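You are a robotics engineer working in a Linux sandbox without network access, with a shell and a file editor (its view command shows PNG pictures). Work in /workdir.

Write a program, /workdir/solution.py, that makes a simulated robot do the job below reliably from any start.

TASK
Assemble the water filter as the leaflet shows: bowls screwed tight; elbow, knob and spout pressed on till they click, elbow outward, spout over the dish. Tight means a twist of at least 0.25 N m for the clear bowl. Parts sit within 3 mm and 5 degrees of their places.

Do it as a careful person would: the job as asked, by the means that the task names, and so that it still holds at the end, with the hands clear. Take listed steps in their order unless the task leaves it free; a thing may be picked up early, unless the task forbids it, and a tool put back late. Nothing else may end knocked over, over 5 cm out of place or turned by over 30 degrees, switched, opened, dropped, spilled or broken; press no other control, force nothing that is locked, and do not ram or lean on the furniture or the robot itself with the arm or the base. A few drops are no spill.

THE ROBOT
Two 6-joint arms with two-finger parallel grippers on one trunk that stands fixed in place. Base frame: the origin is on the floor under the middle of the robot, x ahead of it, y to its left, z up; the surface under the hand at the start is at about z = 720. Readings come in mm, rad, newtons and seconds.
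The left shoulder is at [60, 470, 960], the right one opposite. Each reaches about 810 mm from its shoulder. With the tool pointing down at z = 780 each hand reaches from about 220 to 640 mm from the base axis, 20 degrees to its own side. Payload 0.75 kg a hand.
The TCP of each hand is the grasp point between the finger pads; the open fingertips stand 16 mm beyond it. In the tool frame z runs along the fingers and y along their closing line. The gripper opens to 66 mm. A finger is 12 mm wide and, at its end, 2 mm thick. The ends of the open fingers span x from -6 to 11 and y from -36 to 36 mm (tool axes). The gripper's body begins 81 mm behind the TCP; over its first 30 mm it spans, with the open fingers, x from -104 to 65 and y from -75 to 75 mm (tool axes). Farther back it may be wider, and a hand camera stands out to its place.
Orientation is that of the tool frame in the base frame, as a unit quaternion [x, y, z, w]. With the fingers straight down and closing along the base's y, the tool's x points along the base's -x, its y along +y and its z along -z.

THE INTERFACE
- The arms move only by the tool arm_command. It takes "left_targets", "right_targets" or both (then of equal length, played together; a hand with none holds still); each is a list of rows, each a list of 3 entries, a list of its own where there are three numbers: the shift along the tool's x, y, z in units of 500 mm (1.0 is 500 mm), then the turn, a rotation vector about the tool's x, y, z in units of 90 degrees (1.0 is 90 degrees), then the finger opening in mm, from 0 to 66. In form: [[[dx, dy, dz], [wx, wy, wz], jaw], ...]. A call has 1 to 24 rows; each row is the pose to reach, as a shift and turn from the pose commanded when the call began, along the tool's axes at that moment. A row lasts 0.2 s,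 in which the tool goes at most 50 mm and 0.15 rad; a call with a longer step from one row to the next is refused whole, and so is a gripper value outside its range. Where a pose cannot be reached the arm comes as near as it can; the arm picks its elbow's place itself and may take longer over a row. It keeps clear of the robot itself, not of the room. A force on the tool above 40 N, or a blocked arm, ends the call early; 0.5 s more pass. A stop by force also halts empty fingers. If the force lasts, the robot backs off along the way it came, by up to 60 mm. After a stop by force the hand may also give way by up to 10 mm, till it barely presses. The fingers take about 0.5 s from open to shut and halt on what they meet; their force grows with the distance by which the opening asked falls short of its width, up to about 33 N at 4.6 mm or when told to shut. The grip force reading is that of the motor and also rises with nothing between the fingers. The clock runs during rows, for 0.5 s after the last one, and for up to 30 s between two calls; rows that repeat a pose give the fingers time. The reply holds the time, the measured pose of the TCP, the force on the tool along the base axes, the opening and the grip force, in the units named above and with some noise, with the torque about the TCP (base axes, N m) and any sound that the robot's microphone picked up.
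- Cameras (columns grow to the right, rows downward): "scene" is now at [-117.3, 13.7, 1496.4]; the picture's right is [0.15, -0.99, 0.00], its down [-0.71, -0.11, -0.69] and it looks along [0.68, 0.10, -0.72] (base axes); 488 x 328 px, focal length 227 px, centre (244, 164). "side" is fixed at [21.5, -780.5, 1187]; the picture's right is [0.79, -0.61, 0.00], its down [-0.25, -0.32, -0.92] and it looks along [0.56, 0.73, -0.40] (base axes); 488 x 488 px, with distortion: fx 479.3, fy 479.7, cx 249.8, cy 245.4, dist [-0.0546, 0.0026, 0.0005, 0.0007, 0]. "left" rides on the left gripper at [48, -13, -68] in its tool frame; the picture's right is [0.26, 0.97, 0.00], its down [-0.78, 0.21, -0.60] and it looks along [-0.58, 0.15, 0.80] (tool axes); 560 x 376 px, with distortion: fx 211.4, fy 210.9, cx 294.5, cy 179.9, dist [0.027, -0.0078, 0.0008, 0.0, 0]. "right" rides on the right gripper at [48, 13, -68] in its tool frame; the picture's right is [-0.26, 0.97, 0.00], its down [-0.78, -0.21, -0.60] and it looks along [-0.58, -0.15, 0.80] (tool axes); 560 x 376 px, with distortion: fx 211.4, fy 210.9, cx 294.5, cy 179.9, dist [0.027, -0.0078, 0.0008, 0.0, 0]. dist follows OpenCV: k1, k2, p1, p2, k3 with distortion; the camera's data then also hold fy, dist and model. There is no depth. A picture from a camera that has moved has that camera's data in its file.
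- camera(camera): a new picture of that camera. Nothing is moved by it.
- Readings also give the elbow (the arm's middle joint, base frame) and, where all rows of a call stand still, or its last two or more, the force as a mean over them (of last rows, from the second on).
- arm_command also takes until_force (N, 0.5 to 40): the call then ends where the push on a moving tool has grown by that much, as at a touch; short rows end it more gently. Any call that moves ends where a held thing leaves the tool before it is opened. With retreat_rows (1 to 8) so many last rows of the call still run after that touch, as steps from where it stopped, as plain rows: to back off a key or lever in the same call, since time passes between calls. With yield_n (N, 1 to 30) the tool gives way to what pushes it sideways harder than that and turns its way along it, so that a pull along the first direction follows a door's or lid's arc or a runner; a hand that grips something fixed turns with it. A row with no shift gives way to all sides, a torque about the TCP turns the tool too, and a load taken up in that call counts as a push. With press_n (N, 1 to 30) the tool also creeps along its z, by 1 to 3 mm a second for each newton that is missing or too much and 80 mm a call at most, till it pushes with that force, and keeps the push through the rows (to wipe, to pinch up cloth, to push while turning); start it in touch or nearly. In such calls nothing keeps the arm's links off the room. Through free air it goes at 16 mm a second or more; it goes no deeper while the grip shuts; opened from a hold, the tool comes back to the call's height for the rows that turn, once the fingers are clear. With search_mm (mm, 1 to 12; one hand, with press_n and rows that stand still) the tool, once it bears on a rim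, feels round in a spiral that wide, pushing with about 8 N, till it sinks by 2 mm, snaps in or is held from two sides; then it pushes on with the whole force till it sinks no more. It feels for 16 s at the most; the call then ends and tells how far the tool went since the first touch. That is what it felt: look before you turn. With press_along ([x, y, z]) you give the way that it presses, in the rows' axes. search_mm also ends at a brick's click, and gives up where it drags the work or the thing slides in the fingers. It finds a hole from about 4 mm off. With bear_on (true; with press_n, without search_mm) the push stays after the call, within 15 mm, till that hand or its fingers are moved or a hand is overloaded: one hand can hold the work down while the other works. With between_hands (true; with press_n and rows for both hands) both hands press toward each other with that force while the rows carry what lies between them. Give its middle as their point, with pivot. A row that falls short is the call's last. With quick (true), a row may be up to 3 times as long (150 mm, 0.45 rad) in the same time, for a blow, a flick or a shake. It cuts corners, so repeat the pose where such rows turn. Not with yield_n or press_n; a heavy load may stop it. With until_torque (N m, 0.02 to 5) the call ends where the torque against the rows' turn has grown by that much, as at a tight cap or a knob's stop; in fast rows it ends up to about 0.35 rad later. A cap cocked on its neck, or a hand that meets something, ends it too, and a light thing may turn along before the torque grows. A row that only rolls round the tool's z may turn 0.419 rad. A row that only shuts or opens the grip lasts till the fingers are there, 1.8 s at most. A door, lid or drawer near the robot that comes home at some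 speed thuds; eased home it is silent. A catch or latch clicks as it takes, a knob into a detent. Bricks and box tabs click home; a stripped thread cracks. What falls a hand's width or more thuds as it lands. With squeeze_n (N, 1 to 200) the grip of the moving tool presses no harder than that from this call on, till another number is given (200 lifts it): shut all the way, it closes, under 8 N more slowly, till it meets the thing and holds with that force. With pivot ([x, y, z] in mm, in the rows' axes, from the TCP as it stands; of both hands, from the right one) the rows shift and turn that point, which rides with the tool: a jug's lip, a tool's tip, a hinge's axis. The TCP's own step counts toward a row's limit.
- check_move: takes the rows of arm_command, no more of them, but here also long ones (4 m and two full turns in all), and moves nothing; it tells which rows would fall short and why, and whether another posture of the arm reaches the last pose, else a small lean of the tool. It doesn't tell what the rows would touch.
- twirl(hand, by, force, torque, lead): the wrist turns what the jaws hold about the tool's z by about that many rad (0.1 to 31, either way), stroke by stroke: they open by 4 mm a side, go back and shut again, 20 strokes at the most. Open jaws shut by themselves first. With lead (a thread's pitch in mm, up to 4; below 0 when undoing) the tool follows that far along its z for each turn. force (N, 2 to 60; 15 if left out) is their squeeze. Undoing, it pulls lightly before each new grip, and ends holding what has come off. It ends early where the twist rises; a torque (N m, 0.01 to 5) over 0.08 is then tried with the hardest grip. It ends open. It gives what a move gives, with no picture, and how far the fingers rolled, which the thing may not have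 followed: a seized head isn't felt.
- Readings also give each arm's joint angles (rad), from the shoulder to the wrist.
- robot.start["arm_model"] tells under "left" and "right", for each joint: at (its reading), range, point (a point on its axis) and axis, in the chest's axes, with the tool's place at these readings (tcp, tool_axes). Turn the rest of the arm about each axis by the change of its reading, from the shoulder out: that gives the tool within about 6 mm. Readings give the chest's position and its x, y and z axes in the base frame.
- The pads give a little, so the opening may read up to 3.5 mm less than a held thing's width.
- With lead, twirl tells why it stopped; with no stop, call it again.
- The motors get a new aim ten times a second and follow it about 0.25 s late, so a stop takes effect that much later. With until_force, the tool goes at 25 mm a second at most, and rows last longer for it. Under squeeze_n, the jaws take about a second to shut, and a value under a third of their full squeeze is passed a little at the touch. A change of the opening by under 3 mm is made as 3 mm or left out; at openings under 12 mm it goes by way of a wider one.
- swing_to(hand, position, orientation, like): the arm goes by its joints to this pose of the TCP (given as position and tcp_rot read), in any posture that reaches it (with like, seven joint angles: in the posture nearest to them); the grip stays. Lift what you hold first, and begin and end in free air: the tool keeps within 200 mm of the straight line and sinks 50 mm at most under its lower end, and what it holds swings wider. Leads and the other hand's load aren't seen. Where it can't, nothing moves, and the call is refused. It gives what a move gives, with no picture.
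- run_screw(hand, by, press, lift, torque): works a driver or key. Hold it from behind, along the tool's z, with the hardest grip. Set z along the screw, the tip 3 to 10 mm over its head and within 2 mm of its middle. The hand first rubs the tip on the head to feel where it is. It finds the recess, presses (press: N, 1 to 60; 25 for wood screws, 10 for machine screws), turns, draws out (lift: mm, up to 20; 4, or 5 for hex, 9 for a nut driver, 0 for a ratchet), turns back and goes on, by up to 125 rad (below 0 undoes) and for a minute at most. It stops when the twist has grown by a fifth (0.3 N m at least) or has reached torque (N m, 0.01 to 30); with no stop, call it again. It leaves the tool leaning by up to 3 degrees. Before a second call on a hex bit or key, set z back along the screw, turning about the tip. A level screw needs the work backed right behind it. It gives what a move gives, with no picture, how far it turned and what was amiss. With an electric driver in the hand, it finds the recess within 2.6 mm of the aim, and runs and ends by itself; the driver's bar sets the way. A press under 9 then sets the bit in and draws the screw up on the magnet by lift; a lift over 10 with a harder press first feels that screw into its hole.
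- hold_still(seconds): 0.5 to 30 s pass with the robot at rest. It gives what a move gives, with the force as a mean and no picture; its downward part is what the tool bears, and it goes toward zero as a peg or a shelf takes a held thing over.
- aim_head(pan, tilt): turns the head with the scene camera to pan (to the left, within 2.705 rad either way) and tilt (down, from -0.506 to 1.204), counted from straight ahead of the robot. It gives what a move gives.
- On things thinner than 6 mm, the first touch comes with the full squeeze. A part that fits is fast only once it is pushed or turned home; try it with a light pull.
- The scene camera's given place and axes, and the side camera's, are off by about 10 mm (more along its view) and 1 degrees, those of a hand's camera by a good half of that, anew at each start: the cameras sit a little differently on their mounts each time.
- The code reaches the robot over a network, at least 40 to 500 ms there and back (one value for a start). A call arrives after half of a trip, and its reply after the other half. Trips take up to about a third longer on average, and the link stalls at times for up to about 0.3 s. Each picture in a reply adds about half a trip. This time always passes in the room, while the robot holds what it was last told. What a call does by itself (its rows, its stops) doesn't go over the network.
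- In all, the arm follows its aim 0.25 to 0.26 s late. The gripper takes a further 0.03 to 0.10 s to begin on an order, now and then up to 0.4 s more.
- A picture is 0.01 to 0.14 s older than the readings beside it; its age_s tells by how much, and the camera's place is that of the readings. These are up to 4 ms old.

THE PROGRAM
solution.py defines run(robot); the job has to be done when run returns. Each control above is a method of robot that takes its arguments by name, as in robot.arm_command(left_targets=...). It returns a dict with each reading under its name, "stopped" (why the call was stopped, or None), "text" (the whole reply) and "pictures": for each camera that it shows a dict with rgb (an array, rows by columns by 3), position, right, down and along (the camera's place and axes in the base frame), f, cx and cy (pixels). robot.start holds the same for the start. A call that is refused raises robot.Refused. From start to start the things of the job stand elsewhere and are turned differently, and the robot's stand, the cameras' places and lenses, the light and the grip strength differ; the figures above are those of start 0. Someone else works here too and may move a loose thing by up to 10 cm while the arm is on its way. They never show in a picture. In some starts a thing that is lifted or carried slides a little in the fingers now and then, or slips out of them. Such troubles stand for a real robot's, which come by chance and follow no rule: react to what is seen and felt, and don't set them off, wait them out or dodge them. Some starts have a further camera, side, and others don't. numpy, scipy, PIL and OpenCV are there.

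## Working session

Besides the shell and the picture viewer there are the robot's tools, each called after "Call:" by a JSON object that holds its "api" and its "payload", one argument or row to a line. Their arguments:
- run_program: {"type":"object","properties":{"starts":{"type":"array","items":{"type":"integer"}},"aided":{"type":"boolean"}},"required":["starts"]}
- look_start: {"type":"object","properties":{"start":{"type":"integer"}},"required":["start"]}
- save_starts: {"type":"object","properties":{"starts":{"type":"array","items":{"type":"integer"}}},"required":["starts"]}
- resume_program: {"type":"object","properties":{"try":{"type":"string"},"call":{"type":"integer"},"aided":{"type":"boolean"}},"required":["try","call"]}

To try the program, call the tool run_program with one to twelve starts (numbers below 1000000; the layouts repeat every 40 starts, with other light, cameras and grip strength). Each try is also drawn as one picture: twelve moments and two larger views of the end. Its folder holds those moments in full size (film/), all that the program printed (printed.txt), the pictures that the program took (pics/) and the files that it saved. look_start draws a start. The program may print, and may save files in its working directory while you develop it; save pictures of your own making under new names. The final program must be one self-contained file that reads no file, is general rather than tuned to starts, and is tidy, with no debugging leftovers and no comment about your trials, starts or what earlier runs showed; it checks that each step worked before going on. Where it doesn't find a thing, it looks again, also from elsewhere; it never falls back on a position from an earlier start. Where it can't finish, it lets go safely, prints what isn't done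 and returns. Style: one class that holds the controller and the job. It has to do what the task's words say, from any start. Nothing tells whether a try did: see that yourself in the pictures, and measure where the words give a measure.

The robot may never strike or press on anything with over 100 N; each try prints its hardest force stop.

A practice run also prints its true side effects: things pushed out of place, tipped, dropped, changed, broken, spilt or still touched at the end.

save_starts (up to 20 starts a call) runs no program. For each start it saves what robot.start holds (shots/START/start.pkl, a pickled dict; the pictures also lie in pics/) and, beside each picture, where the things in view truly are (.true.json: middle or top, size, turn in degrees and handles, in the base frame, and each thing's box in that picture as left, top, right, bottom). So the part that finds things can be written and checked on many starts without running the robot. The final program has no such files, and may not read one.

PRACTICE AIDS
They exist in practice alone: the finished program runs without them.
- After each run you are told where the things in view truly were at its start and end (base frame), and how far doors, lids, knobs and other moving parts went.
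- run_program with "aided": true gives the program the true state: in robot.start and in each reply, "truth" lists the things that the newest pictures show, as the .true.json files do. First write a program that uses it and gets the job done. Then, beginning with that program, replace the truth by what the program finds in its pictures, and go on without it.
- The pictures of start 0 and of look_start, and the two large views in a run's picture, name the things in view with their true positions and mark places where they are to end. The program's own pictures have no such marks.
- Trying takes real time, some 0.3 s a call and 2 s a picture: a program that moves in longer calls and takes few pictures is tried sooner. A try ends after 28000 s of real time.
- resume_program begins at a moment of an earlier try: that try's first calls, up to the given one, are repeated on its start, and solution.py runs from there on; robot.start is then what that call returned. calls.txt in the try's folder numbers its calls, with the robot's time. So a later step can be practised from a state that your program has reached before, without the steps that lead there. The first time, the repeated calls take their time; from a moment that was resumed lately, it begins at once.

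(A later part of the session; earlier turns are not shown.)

```bash
cd /workdir && cat dev/src/c_models.py | sed -n 1,240p; cat tmp/ed.py; cat tmp/l6.py
```

```text
# ---------------------------------------------------------------- the things

NECKS = (133.7, 46.5, -40.7)
DECK, NECK_TOP, TRAY, PEG_TOP = 27.5, 42.7, 9.7, 41.4
INLET, TAP, OUTLET, SEAT = (0.2, 198.8), (-27.9, -113.9), (24.25, -114), (0, -185)
CANDLES, PRESS_FITS = ('sediment', 'carbon', 'ceramic'), ('elbow', 'knob', 'spout')
STEPS = [(name, shift([0, y, height])) for names, height in ((3 * ['ring'], DECK), (CANDLES, DECK), (3 * ['bowl'], DECK + 4))
         for name, y in zip(names, NECKS)]
STEPS += [('elbow', shift([*INLET, DECK]) @ spin(2, np.pi / 2)), ('knob', shift([*TAP, DECK])), ('dish', shift([*SEAT, TRAY])),
          ('grid', shift([*SEAT, TRAY + 19])), ('spout', shift([*OUTLET, DECK]) @ spin(2, np.arctan2(*np.subtract(SEAT, OUTLET)[::-1])))]
MOVABLE = {name for name, _ in STEPS} - {'ring'}  # What can be set down on the table and taken anew.
PITCH, TIGHT = 3.0, 0.46  # The bowls' thread, and the twist to be read at the wrist, its friction included.
HOOK = np.radians(12)  # How far a ring is tilted to hook it over its neck.
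UPRIGHT = np.eye(4)
END_FOR_END = shift(94.5 * Z) @ spin(0, np.pi)  # A candle's ends are alike.
AROUND = np.radians(np.arange(0, 360, 15))
COCKED = [spin(2, turn) @ shift([foot, 0, 2]) @ spin(1, tilt) @ shift([-27, 0, -2])  # How a ring may lean on its neck.
          for foot, tilt in ((26.5, 0.3), (31.5, 0.44), (38, 0.44), (45, 0.42)) for turn in AROUND]
STAND_OFF, LIFT = 55.0, 40.0
REGRASP = 2.5  # The cost of setting a thing down on its way.
PAD, TIP = np.array([2.5, 0, 9]), np.array([2.7, 0, 16])
LOOKOUTS = ((400, 120, 965, -0.5, 0), (490, 130, 1020, -0.4, 0.2), (540, 310, 1020, 0, 0.25), (550, 470, 965, -0.1, 0.1),
            (420, 500, 965, -0.1, 0), (400, 330, 965, 0.1, 0), (230, 170, 965, -0.4, 0), (250, 330, 965, -0.1, -0.1), (250, 470, 965, 0.1, 0))


def bulk(rounds=(), boxes=()):
    """The room that a thing takes: cylinders (foot, axis, length, radius, bore) and boxes (corners)."""
    rounds = [(np.array(foot, float), unit(axis), *sizes) for foot, axis, *sizes in rounds]
    balls, turn = [], np.linspace(0, 2 * np.pi, 10, endpoint=False)
    for foot, axis, length, radius, _ in rounds:
        if length > 2 * radius or radius < 6:
            heights = np.linspace(min(radius, length / 2), max(length - radius, length / 2), int(length / max(radius, 8)) + 1)
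            balls += [np.r_[foot + height * axis, radius] for height in heights]
        if radius >= 6:
            rim = carry(frame(foot, axis, axis[[1, 2, 0]]), radius * np.c_[np.cos(turn), np.sin(turn), 0 * turn])
            balls += list(np.c_[np.r_[rim, rim + length * axis], np.zeros(20)])
    balls += [np.r_[corner, 0] for low, high in boxes for corner in zip(*mesh(*zip(low, high)))]
    return NS(rounds=rounds, boxes=np.reshape(boxes, (-1, 2, 3)), balls=np.array(balls))


def distance(room, points):
    """How far points, given in a thing's frame, are outside of it."""
    beyond = []
    for foot, axis, length, radius, bore in room.rounds:
        height = (points - foot) @ axis
        out = norm(points - foot - height[..., None] * axis)
        beyond.append(np.stack([np.maximum(out - radius, bore - out) if bore else out - radius, np.maximum(-height, height - length)], -1))
    beyond += [np.maximum(low - points, points - high) for low, high in room.boxes]
    return np.min([norm(np.maximum(b, 0)) + np.minimum(b.max(-1), 0) for b in beyond], 0)


def hand_balls(side, width):
    """Balls that cover the hand at this opening, as x, y, z and radius in the tool's frame."""
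    balls = [(x, y * (width / 2 + out), 16 - depth, 0.03 * depth)
             for depth in (0, 6, 13, 22, 33, 46, 62) for y in (1, -1) for x in (8 + 0.25 * depth, -3 - 0.36 * depth)
             for out in (0.1 * depth, 2.3 + min(0.435 * depth, 25))]
    balls += [(20, y * (width / 2 + out), -52, 10) for y in (1, -1) for out in (13, 19)]
    balls += [(x, y, -84, 23) for x in (-14, 8) for y in (-58, -29, 0, 29, 58)]
    balls += [(44, -10 * side, -75, 25), (-96, 0, -111, 28), (-58, 0, -116, 26), (0, 0, -125, 34), (0, 0, -165, 34), (0, 0, -205, 42)]
    return np.array(balls)


def opening_for(width):
    return min(width + 11.5, 66.0)


def grips(point, width, tilts, headings=(0,), pad=8.0, penalty=0.0):
    """Ways to hold a thing, with a point of it between the pads, pad mm beyond the TCP."""
    heading, tilt = np.radians(mesh(headings, tilts))
    return [(T, width, penalty) for T in pointing(np.array(point, float), heading, tilt) @ shift([-2.5, 0, -pad])]


def circle(radius, height, count=8):
    turn = np.linspace(0, 2 * np.pi, count, endpoint=False)
    return np.c_[radius * np.cos(turn), radius * np.sin(turn), np.full(count, height)]


def block(xs, ys, zs):
    return np.c_[tuple(mesh(xs, ys, zs))]


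def kind(form, room, probes, holds, rests, rise, mouth, symmetric=True, drop=0.0, clarity=0.4, **more):
    """A kind of part. Its origin is where it meets its seat, and z points up from there.

    At the height rise it is clear of the seat, at mouth it begins to enter, and at drop it is let go.
    clarity is the share of its edges that has to show where it is said to be.
    """
    poses, widths, penalties = map(np.array, zip(*holds))
    return NS(form=form, room=room, probes=probes, holds=poses, widths=widths, penalties=penalties, rests=rests, rise=rise,
              mouth=mouth, symmetric=symmetric, drop=drop, clarity=clarity, middle=room.balls[:, :3].mean(0), **more)


def lying(height, droop=0.0, roll=0.0):
    return shift(height * Z) @ spin(1, np.radians(90 + droop)) @ spin(2, np.radians(roll))


def ring_kind():
    form = shape(tubes=[(circle(27, 2, 48)[np.arange(-1, 48)], 2.0, 'red')])
    probes = ('red', 2, circle(27, 2, 24)), ('red', -1, circle(18, 2)), ('red', -1, circle(36, 2))
    holds = grips((0, 27, 2), 4, range(-60, 61, 10), (0, 180), pad=12) + grips((0, 27, 2), 4, range(-60, 61, 15), (0, 180), 8.5, 2)
    rests = [UPRIGHT, shift(12 * Z), shift(DECK * Z), shift((DECK + 12) * Z) @ spin(1, 0.4)]
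    return kind(form, bulk([((0, 0, 0), Z, 4, 29, 25)]), probes, holds, rests, 31, 15, drop=19, clarity=0.55)


def candle_kind(colour):
    form = shape([((0, 0, 0), Z, 4.5, 20.4, 0, 0.7, 'grey', 'f'), ((0, 0, 4.5), Z, 85.5, 19.8, 0, 0, colour, 's'),
                  ((0, 0, 90), Z, 4.5, 20.4, 6.4, 0.7, 'grey grey black', 'tTf')])
    holds = grips((0, 0, 78), 40, range(-90, 91, 10)) + grips((0, 0, 58), 40, range(-90, 91, 15), penalty=0.3)
    probes = ((colour, 0.7, np.r_[circle(12, 12, 4), circle(12, 36, 4), circle(12, 60, 4)]), ('grey', 0.4, circle(14, 93, 6)),
              ('table', 0.2, circle(32, 0)), (colour, -0.4, circle(34, 12)), ('grey', -0.3, circle(32, 93, 6)))
    return kind(form, bulk([((0, 0, 0), Z, 95, 20.5, 0)]), probes, holds, [UPRIGHT, lying(20.5)], 38, 22)


def bowl_kind():
    form = shape([((0, 0, 0), Z, 16, 29, 24.6, 0.7, 'blue', 'sftFT'), ((0, 0, 16), Z, 83, 26, 25.99, 5, 'glass', 'st')])
    holds = grips((0, 0, 80), 52, range(-100, 101, 10)) + grips((0, 0, 55), 52, range(-105, 106, 15), penalty=0.3)
    holds += grips((0, 0, 32), 52, range(45, 136, 15), pad=10, penalty=1) + grips((0, 0, 8), 58, range(60, 136, 15), penalty=1)
    holds += grips((0, 0, 82), 52, range(-100, 101, 20), pad=12, penalty=1.5)
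    probes = (('blue', 1, circle(27, 8, 12)), ('glass', 0.4, np.r_[circle(14, 54, 4), circle(14, 84, 4)]),
              ('blue', -0.5, np.r_[circle(40, 8), circle(14, 54, 4)]))
    room = bulk([((0, 0, 0), Z, 16, 29, 0), ((0, 0, 16), Z, 83, 26, 0)])
    return kind(form, room, probes, holds, [UPRIGHT, lying(29.5, 2)], 104, 11, drop=8, clarity=0.27)


def elbow_kind():
    form = shape([((0, 0, 0), Z, 31, 9.6, 5, 0.7, 'blue', 'sf'), ((0, 0, 24), Z, 10, 9.6, 0, 3, 'blue', 't'),
                  ((0, 0, 24.8), X, 21.2, 6.1, 0, 0, 'blue', 's'), ((21.2, 0, 24.8), X, 5.1, 7.3, 0, 0.7, 'blue', 'sft')], step=1.5)
    holds = grips((0, 0, 23), 19, range(-70, 71, 10), (0, 180))
    for pad in (11, 13):
        holds += grips((8.3, 0, 24.8), 36, range(-120, 121, 15), (83, 90, 97, -83, -90, -97), pad, pad / 3 - 2.5)
        for turn in np.radians((85, 95, -85, -95)):
            end_to_end = grips((0, 0, 0), 34, range(-45, 46, 15), (0, 180), pad, pad / 3 - 2)
            holds += [(shift(17 * Z) @ spin(0, turn) @ T, *rest) for T, *rest in end_to_end]
    probes = (('blue', 0.6, block((-5, 5), 0, (4, 16, 29))), ('blue', 0.4, block((15, 22), 0, 25)),
              ('blue', -0.9, np.r_[block((-19, 22), 0, 4), block((-19, 36), 0, 25), block((0, 20), 0, 43), [(0, 0, -10)]]))
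    return kind(form, bulk([((0, 0, 0), Z, 34, 9.6, 0), ((0, 0, 24.8), X, 26.3, 7.3, 0)]), probes, holds,
                [UPRIGHT, lying(9.6, 2, 85), lying(9.6, 2, -85)], 28, 14, symmetric=False)


def knob_kind():
    form = shape([((0, 0, 0), Z, 21, 14, 0, 1.5, 'green', 'sft')], step=2)
    probes = ('green', 1, circle(8, 18)), ('green', -0.7, circle(24, 18))
    return kind(form, bulk([((0, 0, 0), Z, 21, 14, 0)]), probes, grips((0, 0, 13), 28, range(-70, 71, 10)), [UPRIGHT], 28, 14)


def dish_kind():
    form = shape([((0, 0, 0), Z, 23.6, 28, 24.3, 0.7, 'slate slate black', 'sftT')])
    probes = ('slate', 1, np.r_[circle(22, 24, 12), circle(22, 6), circle(8, 6, 4)]), ('slate', -0.8, circle(37, 24, 12))
    return kind(form, bulk([((0, 0, 0), Z, 24, 28, 0)]), probes, grips((0, 0, 16), 56, range(-60, 61, 10), pad=10), [UPRIGHT], 22, 6)


def grid_kind():
    form = shape([((0, 0, 5), Z, 9, 28, 0, 0.3, 'table chrome', 't')])
    probes = ('grey', 1, np.r_[circle(23, 13, 12), circle(10, 13, 6)]), ('grey', -0.8, circle(35, 13, 12))
    return kind(form, bulk([((0, 0, 0), Z, 14, 28, 0)]), probes, grips((0, 0, 10), 56, range(-60, 61, 10), pad=12), [UPRIGHT], 22, 5)


def either_way(*angles):
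    return [sign * value for sign in (1, -1) for value in angles]


def spout_kind(on_peg=False):
    """The thin stem swings in the fingers, so the spout is set on its peg by its socket, and then turned by its top."""
    x, z = np.array([(0, 37), (0, 130), (9, 142.5), (20, 149.5), (55, 150.5), (71, 144), (75, 131), (75.5, 111)]).T
    tube, radius = np.c_[x, 0 * x, z], 3.85
    lengths = np.r_[0, np.cumsum(norm(np.diff(tube, axis=0)))]
    spine = np.stack([np.interp(np.arange(20, lengths[-1], 5), lengths, values) for values in tube.T], 1)
    form = shape([((0, 0, 0), Z, 29, 9.5, 0, 0.7, 'chrome', 'sf'), ((0, 0, 28), Z, 9, 9.5, 0, 8, 'chrome', 't')],
                 tubes=[(tube, radius, 'chrome')])
    room = bulk([((0, 0, 0), Z, 31, 10, 0)] + [(a, b - a, norm(b - a), 4.3, 0) for a, b in zip(tube, tube[1:])])
    if on_peg:
        holds = grips((0, 0, 128), 8, range(-50, 51, 10), (0, 180), 9)
        holds += grips((0, 0, 114), 8, either_way(35, 50, 65), either_way(30, 60, 90, 120, 150), 11, 3)
        holds += grips((0, 0, 46), 8, either_way(35, 50, 65), either_way(30, 60, 90, 120, 150), 11, 8)
    else:
        holds = grips((0, 0, 18), 20, either_way(48, 54, 60, 70, 85, 100, 115), either_way(60, 75, 90, 105, 120), 10.5)
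        for piece, pad, penalty in ((shift(48 * Z), 11.5, 1), (shift(80 * Z), 12.5, 1.5), (shift(115 * Z), 13, 2),
                                    (shift([37, 0, 150]) @ spin(1, np.pi / 2), 13.5, 2.5), (shift([75, 0, 122]), 13.5, 3)):
            holds += [(piece @ T, *rest) for T, *rest in grips((0, 0, 0), 8, either_way(55, 72, 90, 108, 125), either_way(78, 90, 102), pad, penalty)]
    core = np.r_[block(0, 0, (8, 22, 45, 60, 75, 90, 105, 120)), tube[2:], [(37, 0, 152)]]
    beside = np.r_[block((-12, 12), 0, (45, 75, 105)), block(37, 0, (140, 164)), block((63, 88), 0, 120)]
    probes = ('chrome', 1, core), ('chrome', -0.8, beside)
    rests = [lying(height, droop, roll) for height, droop in ((11, 2.5), (11, -2), (17, 5), (10.5, -9)) for roll in (90, -90)]
    return kind(form, room, probes, holds, rests, 28, 14, symmetric=False, clarity=0.36, spine=spine, radius=radius)


def base_kind():
    necks = [((0, y, DECK), Z, NECK_TOP - DECK, 24.5, 21.05) for y in NECKS]
    spigots = [((0, y, DECK), Z, 22.1, 5.9, 0) for y in NECKS]
    pegs = [((*place, DECK), Z, PEG_TOP - DECK, radius, 0) for place, radius in ((INLET, 4.8), (TAP, 3.9), (OUTLET, 6.4))]
    seat = ((*SEAT, TRAY), Z, 6.3, 32, 28.8)
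    body, tray = ((-49.9, -141.5, 0), (49.9, 223.5, DECK)), ((-37.8, -223.5, 0), (37.8, -138.5, TRAY))
    form = shape([(*r, 0, 'white white shade', 'T') for r in necks + [seat]] + [(*r, 0, 'shade white', 't') for r in spigots]
                 + [(*r, 0.7, colour, 'st') for r, colour in zip(pegs, ('blue', 'brass', 'shade'))],
                 [(*body, 4.75, 'white'), (*tray, 1, 'white')])
    return NS(form=form, room=bulk(necks + spigots + pegs + [seat], [body, tray]), middle=np.zeros(3))


def fixture(form, room, probes, rest=UPRIGHT):
    return NS(form=form, room=room, probes=probes, rests=[rest], symmetric=False, middle=room.balls[:, :3].mean(0))


def rack_kind():
    plate = (-30.5, -124, 0), (30.5, 124, 4)
    probes = (('wood', 0.7, block((-24, 24), np.linspace(-117, 117, 9), 4)), ('wood', 0.7, block((-24, 0, 24), (-117, 117), 4)),
              ('wood', -0.8, np.r_[block((-39, 39), (-100, 0, 100), 4), block((-15, 15), (-133, 133), 4)]))
    return fixture(shape(boxes=[(*plate, 0.5, 'wood')]), bulk(boxes=[plate] + [((x - 4, -120, 0), (x + 4, 120, 12)) for x in (-13.5, 13.5)]), probes)


def stand_kind():
    plate, post = ((-29, -90, 0), (29, 90, 7)), ((-14, -78, 0), Z, 114)
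    probes = (('wood', 0.6, block((-22, 22), np.linspace(-82, 82, 6), 4)), ('wood', 0.4, block(-14, -78, (36, 60, 84, 102))),
              ('wood', -0.8, np.r_[block((-38, 38), (-60, 0, 60), 4), block((-15, 15), (-99, 99), 4)]))
    room = bulk([(*post, 10, 0), ((8, -5, 0), Z, 21, 6.5, 0), ((8, 54, 0), Z, 21, 4.5, 0)], [plate])
    return fixture(shape([(*post, 9, 0, 1, 'wood', 'st')], [(*plate, 0.5, 'wood')]), room, probes)


def leaflet_kind():
    lines = [(-205 * Y, 205 * Y, -Z, 80, 'grey')] + [(210 * out + 5 * Z, 210 * out + 120 * Z, out, 30, 'grey') for out in (Y, -Y)]
    probes = (('grey', 1, block(0, np.linspace(-200, 200, 11), (13, 40, 101))), ('table', 0.5, block(-9, np.linspace(-200, 200, 11), -4)),
              ('table', 0.5, block(0, (-221, 221), (13, 40))))
    return fixture(shape(lines=lines), bulk(boxes=[((-4, -214, 0), (100, 214, 301))]), probes, spin(1, np.radians(27)))


KINDS = dict(leaflet=leaflet_kind(), stand=stand_kind(), rack=rack_kind(),
             ring=ring_kind(), sediment=candle_kind('grey'), carbon=candle_kind('black'), ceramic=candle_kind('orange'),
             bowl=bowl_kind(), elbow=elbow_kind(), knob=knob_kind(), dish=dish_kind(), grid=grid_kind(), spout=spout_kind())
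ON_PEG = dict(KINDS, spout=spout_kind(on_peg=True))
BASE = base_kind()
BASE.probes = (('white', 1.0, block((-36, 36), np.linspace(-130, 210, 12), DECK)), ('white', 0.2, block((-20, 20), (-170, -205), TRAY)),
               ('table', 0.4, block((-90, 68), np.linspace(-130, 210, 8), DECK)), ('table', 0.3, block((-30, 0, 30), (-250, 244), DECK)))
ON_STAND = shift([8, -5, 7]) @ spin(2, np.arctan2(-73, -22))
UNSEEN = bulk(boxes=[((-500, -900, 0), (500, 900, 170)), ((150, -300, 0), (500, 300, 275))])
HAND = bulk([(-400 * Z, Z, 380, 120, 0)])
BODY = bulk(boxes=[((-400, -700, 750), (158, 700, 835))])
# The robot keeps these balls round its hand off its body.
BODY_GUARD = np.array([(x, side * y, z, radius) for side in (1, -1)
                       for x, y, z, radius in ((0, 25, -9, 53), (-48, 36, -40, 41), (-2, 29, -87, 76), (-107, 31, -101, 35))])
def sub(f,a,b,n=1):
    p='/workdir/dev/src/'+f+('' if f.endswith('.py') else '.py'); s=open(p).read(); assert s.count(a)>=1,(f,a); assert n!=1 or s.count(a)==1,('many',f,a); open(p,'w').write(s.replace(a,b))
import glob,re,sys,numpy as np
for r in sys.argv[1:]:
  for f in sorted(glob.glob(f'runs/{r}_*/log.txt')):
    out=[];last=None
    for l in open(f):
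        if 'truth' in l or 'spout' not in l and 'swing' not in l and not(out and 'push' in l): continue
        m=re.match(r'#(\d+) (\w+) (.*)',l); n,k,rest=m.groups()
        v=[np.array(x.split(),float) for x in re.findall(r'\[(.*?)\]',rest)]
        if k=='lowered':
            s=f'({np.hypot(*v[0][:2]):.0f},{v[0][2]:.1f},t{np.hypot(*v[0][3:5]):.0f},F{np.hypot(*v[1][:2]):.0f})'
            if v[0][2]>19 or s==last: continue
            last=s; out.append(s)
        elif k=='swing': a=rest.split(); out.append(f'sw{float(a[2]):.0f}'+('' if float(a[0])>.28 and float(a[1])>.48 else '?'))
        elif k=='inspect': out.append(f'I[{rest.split()[1]} z{v[0][2]:.0f} t{np.hypot(*v[0][3:5]):.0f} y{v[0][5]:.0f}]')
        elif k=='move': out.append('|'+('M' if 'True' in rest else 'm')+rest.split()[4][:2])
        elif k=='trouble': out.append('T')
        elif k=='push' and 'True' in rest: out.append('click')
    print(f[5:-8],' '.join(out)[:330])
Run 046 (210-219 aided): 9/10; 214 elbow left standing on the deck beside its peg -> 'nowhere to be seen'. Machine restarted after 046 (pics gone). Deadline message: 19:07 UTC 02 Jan
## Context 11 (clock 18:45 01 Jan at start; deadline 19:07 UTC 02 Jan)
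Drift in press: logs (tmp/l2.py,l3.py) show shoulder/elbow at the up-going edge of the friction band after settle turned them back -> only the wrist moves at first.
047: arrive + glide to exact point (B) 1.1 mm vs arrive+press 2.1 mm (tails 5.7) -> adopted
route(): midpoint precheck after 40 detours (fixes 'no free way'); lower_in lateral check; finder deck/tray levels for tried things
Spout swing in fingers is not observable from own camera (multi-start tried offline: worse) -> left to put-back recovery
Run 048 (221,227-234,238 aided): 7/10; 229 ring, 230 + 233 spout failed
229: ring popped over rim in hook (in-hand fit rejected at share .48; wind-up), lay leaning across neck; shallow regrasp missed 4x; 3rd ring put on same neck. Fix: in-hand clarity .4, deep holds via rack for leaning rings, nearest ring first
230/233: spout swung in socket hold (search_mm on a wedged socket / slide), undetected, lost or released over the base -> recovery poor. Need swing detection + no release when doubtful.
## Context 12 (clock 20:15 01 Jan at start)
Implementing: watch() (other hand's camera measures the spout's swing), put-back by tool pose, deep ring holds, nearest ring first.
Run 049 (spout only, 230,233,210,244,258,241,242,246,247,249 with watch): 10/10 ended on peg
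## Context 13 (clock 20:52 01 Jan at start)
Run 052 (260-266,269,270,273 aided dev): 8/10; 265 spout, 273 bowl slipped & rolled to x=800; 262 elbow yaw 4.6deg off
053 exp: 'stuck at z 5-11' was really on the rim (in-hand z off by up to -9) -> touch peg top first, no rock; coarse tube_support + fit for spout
```

```bash
cd /workdir && ls -t tmp/*.py | head -12; for f in $(ls -t tmp/h*.py | head -4); do echo "== $f"; cat $f; done; grep EXP runs/053_start265/log.txt | cut -c1-220 | head -40
```

```text
tmp/h14.py
tmp/h13.py
tmp/h12.py
tmp/e1.py
tmp/job_052.py
tmp/h11.py
tmp/h10.py
tmp/h9.py
tmp/h8.py
tmp/exp_spout.py
tmp/h7.py
tmp/h6.py
== tmp/h14.py
import sys,time; sys.path.insert(0,'/workdir/tmp')
from h1 import *
D=pickle.load(open('/workdir/tmp/swing.pkl','rb')); K=KINDS['spout']; rows=[]
sw=np.radians(np.arange(-44,45,2)); yaw,sl=mesh(np.radians(np.arange(-15,16,3)),np.arange(-10,11,2.))
for d in D:
    t=[t for t in d['truth'] if 'spout' in t['name']]
    if not t: continue
    t=t[0]; v=view_of(d); oth=[(KINDS[n].form,p) for n,p in d['things'] if p is not None and n not in('ring','spout')]+[(BASE.form,d['base'])]
    if visibility(v,carry(d['guess'],K.room.balls[:,:3]))<.7: continue
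    G,H=d['guess'],d['hinge']; starts=(G@H@spin(2,sw)@inv(H))[:,None]@(spin(2,yaw)@shift(sl[:,None]*Z)); row=[t['tilt']]
    for a in(-99,131):
        job.ARC_FROM=a; r=job.fit_arc([v],K,starts,0.2*abs(sw)[:,None]+0.15*abs(yaw)+abs(sl)/300,oth)
        s=untwist(inv(G@H)@r.pose@H)[5]; P=G@H@spin(2,s)@inv(H)
        row+=[np.degrees(angle(P[:3,2],Z))-t['tilt'],r.merit,r.share]
    rows.append(row)
A=np.array(rows)
for k in(1,4): print('err',np.percentile(abs(A[:,k]),[50,80,90,95]).round(1),'merit',np.percentile(A[:,k+1],[5,10,20,50]).round(2),'share',np.percentile(A[:,k+2],[5,10,20,50]).round(2))
print(A[(abs(A[:,[1,4]]).max(1)>5.5)|(A[:,[3,6]].min(1)<.5)].round(2))
== tmp/h13.py
import sys,time; sys.path.insert(0,'/workdir/tmp')
from h1 import *
K=KINDS['spout']; rows=[]; ims=[]; job.ARC_FROM=131
T=np.radians(np.arange(-14,15,2))[:,None]
for p in sorted(glob.glob('/workdir/runs/0[45][18923]_*/notes.pkl')):
    run=p.split('/')[-2]
    for d in notes(run,lambda d:d['words'][:2]==('held','spout') and d['width']<12):
        t=[t for t in d['truth'] or [] if 'spout' in t['name']]
        if not t or d['fit'][2,2]<.97 or norm((inv(d['base']@STEPS[-1][1])@d['fit'])[:3,3])>14: continue
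        v=view_of(d); guess=d['fit']@inv(twist(d['words'][4]/[1,1,1,57,57,57])); t=t[0]
        def err(P): return (np.degrees(yaw_of(inv(STEPS[-1][1])@P))-t['yaw']-90+90)%180-90
        row=[err(guess)]; rs=[]
        for c in(0,.3,.6,1):
            r=job.fit_arc([v],K,guess@spin(2,T),c*abs(T)); row.append(err(r.pose)); rs.append(r)
        rows.append(row+[rs[2].merit,rs[2].share])
        if max(map(abs,row))>3 or rs[2].merit<.6:
            print(run,d['n'],np.round(rows[-1],2),'arc edges',sum((e.points[:,2]>131).sum() for e in rs[0].edges),'hold z',carry(inv(guess)@v.tool,PAD).round())
            if abs(row[1])>3 or abs(row[0])>10: ims.append(cv2.resize(draw(v,[rs[0]],2)[::-1,::-1],None,fx=.55,fy=.55,interpolation=3))
A=np.array(rows); print(len(A),'rms',np.sqrt((A[:,:5]**2).mean(0)).round(2),'max',abs(A[:,:5]).max(0).round(1),np.percentile(A[:,5:],[5,20,50],axis=0).round(2).T)
cv2.imwrite('/workdir/tmp/s.png',np.hstack(ims[:3])[...,::-1])
== tmp/h12.py
import sys,time; sys.path.insert(0,'/workdir/tmp')
from h1 import *
import job_052 as old
K=KINDS['spout']; rows=[]
for p in sorted(glob.glob('/workdir/runs/0[45][18923]_*/notes.pkl')):
    run=p.split('/')[-2]
    for d in notes(run,lambda d:d['words'][:2]==('held','spout') and d['width']<12):
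        t=[t for t in d['truth'] or [] if 'spout' in t['name']]
        if not t or d['fit'][2,2]<.97 or norm((inv(d['base']@STEPS[-1][1])@d['fit'])[:3,3])>14: continue
        v=view_of(d); guess=d['fit']@inv(twist(d['words'][4]/[1,1,1,57,57,57])); t=t[0]
        def err(P): return (np.degrees(yaw_of(inv(STEPS[-1][1])@P))-t['yaw']-90+90)%180-90
        r=old.fit_arc([v],K.form,guess,14); row=[err(guess),err(r.pose)]; sh=[r.share]
        for a,c in((-99,1),(131,1),(-99,0),(131,0)):
            job.ARC_FROM,job.COARSE=a,c; r=job.fit_arc([v],K,guess@spin(2,np.radians(np.arange(-14,15,2)))[:,None],0); row.append(err(r.pose)); sh.append(r.share)
        rows.append(row+sh)
A=np.array(rows); print(len(A),'mean',A[:,:6].mean(0).round(2),'rms',np.sqrt((A[:,:6]**2).mean(0)).round(2),'max',abs(A[:,:6]).max(0).round(1),'share5',np.percentile(A[:,6:],5,axis=0).round(2))
print(A[abs(A[:,1:6]).max(1)>3].round(1))
== tmp/h11.py
import sys; sys.path.insert(0,'/workdir/tmp')
from h10 import *
LEAN=np.r_[[np.eye(4)],[shift((9+h)*Z)@spin(2,a)@spin(1,t)@spin(2,-a)@shift(-9*Z) for t,h in((.08,2),(.16,4),(.24,6)) for a in AROUND]]
ims=[]
for run,ns in(('052_start265',(795,811,827,845,870)),('052_start261',(922,951))):
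    for d in notes(run,lambda d:d['words'][:2]==('inspect','spout') and d['n'] in ns):
        t=[t for t in d['truth'] if 'spout' in t['name']][0]; V=views_before(run,d['n'],3,d); oth=[(KINDS[n].form,p) for n,p in d['things'] if p is not None and n not in('ring','spout')]+[(BASE.form,d['base'])]
        seat=d['fit']@inv(twist(d['words'][4]/[1,1,1,57,57,57])); starts=seat@(LEAN@spin(2,np.radians(np.arange(-180,180,2)))[:,None]); pen=0.15*angle(LEAN[:,:3,2],Z)
        def show(P,sh): return f"{sh:.2f} y{(np.degrees(yaw_of(inv(seat)@P))-t['yaw']-90+np.degrees(yaw_of(d['base']))+90)%180-90:5.1f} t{np.degrees(angle(P[:3,2],Z)):2.0f} e{norm(carry(P,[35.3,0,79.5])-t['centre']):3.0f} {untwist(inv(seat)@P)[:3].round()}"
        t0=time.time(); r=arc(V,starts,pen,oth,belief((1,1,4),(3,3,10)),0); t1=time.time()-t0; r2=fit(V,form,r.pose,belief((1,1,4),(3,3,10)),(4,3,2),oth)
        print(d['n'],t['tilt'],show(r.pose,r.share),'|',show(r2.pose,r2.share),f'{t1:.1f}s')
        if d['n']==795: ims=[draw(v,[fit([v],form,r2.pose,belief(.01,.01),(2,),oth)],2)[::-1,::-1][200:,250:900] for v in V]
cv2.imwrite('/workdir/tmp/s.png',np.hstack(ims)[...,::-1])
#786 EXP P(z-4.6>-4.5 l3 t2 F3 TRUE z3 t1)
#793 EXP trouble the spout does not show where it should in the fingers
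#845 EXP P(z15.3>15.3 l1 t1 F4 TRUE z16 t2) search(z5.7>5.7 l6 t9 F1 TRUE z5 t6) *wiggle(z-0.8>-0.8 l3 t1 F5 TRUE z1 t1)
#852 EXP trouble the spout does not show where it should in the fingers
#893 EXP trouble the spout does not show where it should in the fingers
#930 EXP trouble the load has slipped out of the fingers
#974 EXP P(z7.4>7.5 l1 t3 F3 TRUE z15 t1) *search(z-1.9>-1.9 l3 t3 F1 TRUE z5 t6)
#992 EXP P(z6.3>6.3 l2 t8 F2 TRUE z13 t9) *wiggle(z-4.8>-4.8 l8 t8 F3 TRUE z-24 t54)
#999 EXP trouble the spout does not show where it should in the fingers
#1054 EXP P(z15.9>15.9 l1 t5 F5 TRUE z14 t1) search(z6.9>7.0 l6 t7 F1 TRUE z5 t7) *search(z1.7>1.6 l5 t2 F2 TRUE z1 t0)
#1061 EXP trouble the spout does not show where it should in the fingers
#1113 EXP P(z4.8>4.7 l2 t2 F4 TRUE z14 t6) *wiggle(z2.8>2.8 l4 t2 F6 TRUE z13 t7)
#1132 EXP P(z5.2>5.1 l2 t3 F5 TRUE z15 t13) *search(z4.1>4.0 l9 t4 F3 TRUE z14 t13)
#1139 EXP trouble the spout does not show where it should in the fingers
#1190 EXP P(z11.7>11.7 l1 t2 F7 TRUE z14 t2) search(z-1.6>-1.6 l3 t2 F2 TRUE z1 t0)
#1207 EXP P(z-1.6>-1.6 l1 t1 F6 TRUE z1 t1)
#1225 EXP P(z11.9>11.9 l2 t1 F6 TRUE z14 t1) search(z-0.0>0.0 l2 t2 F1 TRUE z1 t2)
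#1246 EXP P(z11.6>11.8 l1 t3 F5 TRUE z14 t2) search(z0.9>0.9 l3 t4 F1 TRUE z2 t3)
#1266 EXP P(z10.2>10.2 l0 t5 F5 TRUE z13 t2) *wiggle(z-4.1>-4.1 l1 t1 F6 TRUE z1 t0)
#1280 EXP P(z-3.4>-3.4 l1 t1 F4 TRUE z1 t1)
#1299 EXP P(z10.3>10.4 l2 t2 F5 TRUE z14 t3) *search(z-1.7>-1.8 l1 t2 F1 TRUE z2 t3)
#1306 EXP trouble the spout does not show where it should in the fingers
#1346 EXP trouble the spout does not show where it should in the fingers
#1387 EXP trouble the spout does not show where it should in the fingers
#1424 EXP trouble the load has slipped out of the fingers
#1468 EXP P(z9.6>9.6 l2 t0 F2 TRUE z14 t1) *wiggle(z9.3>9.5 l3 t3 F3 TRUE z13 t3)
#1488 EXP P(z-2.3>-2.3 l0 t0 F6 TRUE z1 t2)
#1504 EXP P(z-3.2>-3.2 l2 t0 F6 TRUE z1 t1)
#1512 EXP trouble the spout does not show where it should in the fingers
#1555 EXP trouble the spout does not show where it should in the fingers
#1594 EXP trouble the load has slipped out of the fingers
#1641 EXP trouble the load has slipped out of the fingers
#1685 EXP P(z14.5>14.4 l1 t1 F5 TRUE z14 t3) search(z0.6>0.8 l3 t2 F1 TRUE z1 t1)
```

```bash
cd /workdir
cat tmp/e1.py; cat tmp/h10.py; grep -n "def plan_turn" -A42 dev/src/f_plan.py
```

```text
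from ed import sub
import re
s=open('/workdir/dev/src/b_vis.py').read()
a=s.index('def fit_arc('); b=s.index('def finger_lines')
new='''def tube_support(view, spine, radius):
    """How well both sides of a tube show along these points of its middle, from 0 to 1."""
    points = carry(inv(view.pose), spine)
    pixels, half = project(view, points), radius * view.focal[0] / np.maximum(points[..., 2:], 15)
    normal = unit(np.gradient(pixels, axis=-2)[..., ::-1] * [1, -1])
    a, b, c, d = (sample(view.rgb, pixels + out * normal) for out in (half + 1.2, half - 1.2, 1.2 - half, -1.2 - half))
    both, free = np.sqrt(np.minimum(norm(a - b) / 0.3, 1) * np.minimum(norm(c - d) / 0.3, 1)), sample(view.free, pixels) > 0
    return (both * free).sum(-1) / (free.sum(-1) + 5)


def fit_arc(views, kind, starts, doubts, others=()):
    """Fits the spout, whose mirroring tube offers many false edges, from the likeliest of a table of starts, one to a row."""
    def support(poses):
        return np.mean([tube_support(view, carry(poses, kind.spine), kind.radius) for view in views], 0)

    doubts, results = np.broadcast_to(doubts, starts.shape[:2]), []
    likely = support(starts) - doubts
    for row in np.argsort(-likely.max(1))[:15]:
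        best = row, likely[row].argmax()
        result = fit(views, kind.form, starts[best], belief((1, 1, 4), (1.5, 1.5, 10)), (4, 3, 2), others)
        on_arc = np.concatenate([edges.points[:, 2] > ARC_FROM for edges in result.edges])
        found = np.concatenate([edges.weight for edges in result.edges]) * result.hit
        result.merit = found[on_arc].sum() / (on_arc.sum() + 10) + COARSE * support(result.pose) - doubts[best]
        results.append(result)
    return max(results, key=lambda result: result.merit)


ARC_FROM, COARSE = -99, 1


'''
open('/workdir/dev/src/b_vis.py','w').write(s[:a]+new+s[b:])
sub('c_models','''    tube = np.c_[x, 0 * x, z]
''','''    tube, radius = np.c_[x, 0 * x, z], 3.85
    lengths = np.r_[0, np.cumsum(norm(np.diff(tube, axis=0)))]
    spine = np.stack([np.interp(np.arange(20, lengths[-1], 5), lengths, values) for values in tube.T], 1)
''')
sub('c_models',"tubes=[(tube, 3.85, 'chrome')])","tubes=[(tube, radius, 'chrome')])")
sub('c_models',"return kind(form, room, probes, holds, rests, 28, 14, symmetric=False, clarity=0.36)","return kind(form, room, probes, holds, rests, 28, 14, symmetric=False, clarity=0.36, spine=spine, radius=radius)")
sub('c_models',"symmetric=True, drop=0.0, clarity=0.4):","symmetric=True, drop=0.0, clarity=0.4, **more):")
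sub('c_models',"middle=room.balls[:, :3].mean(0))\n\n\ndef lying","middle=room.balls[:, :3].mean(0), **more)\n\n\ndef lying")
import sys,time,json,os; sys.path.insert(0,'/workdir/tmp')
from h9 import *
from PIL import Image
def views_before(run,n,count,d):
    R=f'/workdir/runs/{run}'; calls=[l.split() for l in open(R+'/calls.txt')]; cams=[int(c[0]) for c in calls if c[-1]=='camera']
    pics=sorted(glob.glob(R+'/pics/*.png'),key=lambda p:int(os.path.basename(p).split('_')[0])); pics=[p for p in pics if not os.path.basename(p).startswith('000')]
    k=len(cams)-1-cams.index(n); sel=pics[len(pics)-k-count:len(pics)-k]
    S=pickle.load(open(sorted(glob.glob(R+'/state*.pkl'))[-1],'rb')); J=job.FilterAssembly.__new__(job.FilterAssembly); J.__dict__.update(S); out=[]
    for p in sel:
        pic=json.load(open(p[:-3]+'json')); pic['rgb']=np.array(Image.open(p).convert('RGB')); arm=[a for a in J.arms if a.name in p.split('_')[-1]][0]
        v=make_view(pic,J.tables[arm.name]); v.pose=J.tool(arm,joints_for(arm.root,v.pose@inv(arm.given_mount)))@arm.mount; mask_fingers(v,arm.mount,66); out.append(v)
    assert norm((out[0].pose-d['pose'])[:3,3])<3,(run,n)
    return out
LEAN=np.r_[[np.eye(4)],[shift(h*Z)@spin(2,a)@spin(1,t)@spin(2,-a) for t,h in((.1,3),(.21,5)) for a in AROUND[::3]]]
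def arc(views,starts,pen,oth,known,mode,top=15):
    sup=np.mean([tube_support(v,starts) for v in views],0)-pen; res=[]
    for k in np.argsort(-sup.max(1))[:top]:
        j=sup[k].argmax(); r=fit(views,form,starts[k,j],known,(4,3,2),oth); m=merit(r)
        r.merit=(m[0]+sup[k,j],m[1]+sup[k,j],m[0])[mode]; res.append(r)
    return max(res,key=lambda r:r.merit)
if __name__=='__main__':
  for p in sorted(glob.glob('/workdir/runs/0[45][82]_*/notes.pkl')):
    run=p.split('/')[-2]
    for d in notes(run,lambda d:d['words'][:2]==('inspect','spout')):
        t=[t for t in d['truth'] if 'spout' in t['name']]
        if not t or (run[-3:]=='265' and d['n']>830): continue
        t=t[0]; V=views_before(run,d['n'],3,d); oth=[(KINDS[n].form,p) for n,p in d['things'] if p is not None and n not in('ring','spout')]+[(BASE.form,d['base'])]
        seat=d['fit']@inv(twist(d['words'][4]/[1,1,1,57,57,57])); starts=seat@(LEAN@spin(2,np.radians(np.arange(-180,180,2)))[:,None]); pen=0.25*angle(LEAN[:,:3,2],Z)
        def show(P,sh): return f"{sh:.2f} y{(np.degrees(yaw_of(inv(seat)@P))-t['yaw']-90+np.degrees(yaw_of(d['base']))+90)%180-90:5.1f} t{np.degrees(angle(P[:3,2],Z)):2.0f} e{norm(carry(P,[35.3,0,79.5])-t['centre']):3.0f}"
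        rs=[arc(V,starts,pen,oth,belief((1,1,4),(3,3,10)),m) for m in(0,1)]
        print(run[-3:],d['n'],f"T{t['tilt']:2}",'|',show(d['fit'],d['words'][2]),'|',' | '.join(show(r.pose,r.share) for r in rs),flush=True)
271:    def plan_turn(self, thing):
272-        """The arm, the hold and the yaws by which a part that stands on its peg is best turned toward its place."""
273-        kind, seat, moves = ON_PEG[thing.name], self.base @ thing.seat, []
274-        yaw = yaw_of(inv(seat) @ thing.pose)
275-        for end in [yaw] if kind.symmetric else [0, np.copysign(2 * np.pi, yaw)]:
276-            yaws = np.linspace(yaw, end, int(abs(yaw - end) / 0.2) + 2)
277-            to_do = np.where(yaws == end, 0, np.where(np.abs(yaws - yaw) > 0.4, REGRASP + 2 * np.abs(yaws - end), np.inf))
278-            for arm in self.arms:
279-                cost, tools = self.handling_costs(arm, kind, seat @ spin(2, yaws), 10, self.obstacles([thing]))
280-                cost = np.maximum.accumulate(cost) + to_do[:, None] + abs(yaw - end) / 3 + 6 * thing.pressed * (kind.holds[:, 2, 3] > 90)
281-                last, hold = np.unravel_index(cost.argmin(), cost.shape)
282-                moves.append(NS(cost=cost.min(), thing=thing, arm=arm, width=kind.widths[hold], grip=inv(seat @ spin(2, yaw)) @ tools[0, hold],
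283-                                yaws=yaws[:last + 1], arrives=yaws[last] == end))
284-        move = min(moves, key=lambda move: move.cost)
285-        if not np.isfinite(move.cost):
286-            raise Trouble(f'no hand can press the {thing.name} on')
287-        return move
288-
289-    def lift_for(self, thing):
290-        """How far a thing has to go straight up to be clear."""
291-        return max(thing.kind.rise, LIFT) if distance(BASE.room, (inv(self.base) @ thing.pose)[:3, 3]) < 8 else LIFT
292-
293-    def best_pose(self, poses, costs, opening, thing):
294-        """The arm and the one of these tool poses that are best for working on a thing from above."""
295-        options = []
296-        for arm in self.arms:
297-            q = self.solve(arm, shift(np.outer((0, LIFT), Z))[:, None] @ poses)
298-            gap = self.clearance(arm, q, hand_balls(arm.side, opening), self.obstacles([thing])).min(0)
299-            options += zip(costs + self.strain(arm, q).max(0) + np.where(gap < 1, np.inf, 3 / np.maximum(gap, 1)), [arm] * len(poses), poses)
300-        cost, arm, pose = min(options, key=lambda option: option[0])
301-        if not np.isfinite(cost):
302-            raise Trouble(f'no hand can get at the {thing.name}')
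303-        return arm, pose
304-
305-    def stroke_for(self, bowl):
306-        """The arm and the tool's poses, seen from the seat, for a long stroke round a bowl with the hand as upright as can be."""
307-        tilts, options = np.radians(np.arange(-35, 36, 7)), []
308-        T = spin(2, -np.radians(np.arange(0, 500, 10))) @ (pointing(80 * Z, 0, tilts) @ shift(-8 * Z))[:, None]
309-        for arm in self.arms:
310-            q = self.solve(arm, shift(np.outer((0, 35), Z))[:, None, None] @ self.base @ bowl.seat @ T)
311-            gap = self.clearance(arm, q, hand_balls(arm.side, 66), self.obstacles([bowl])).min(0)
312-            cost = self.strain(arm, q).max(0) + 4 * np.abs(tilts)[:, None] + np.where(gap < 4, np.inf, 3 / np.maximum(gap, 1))
313-            for count in (14, 11, 8, 5):
```

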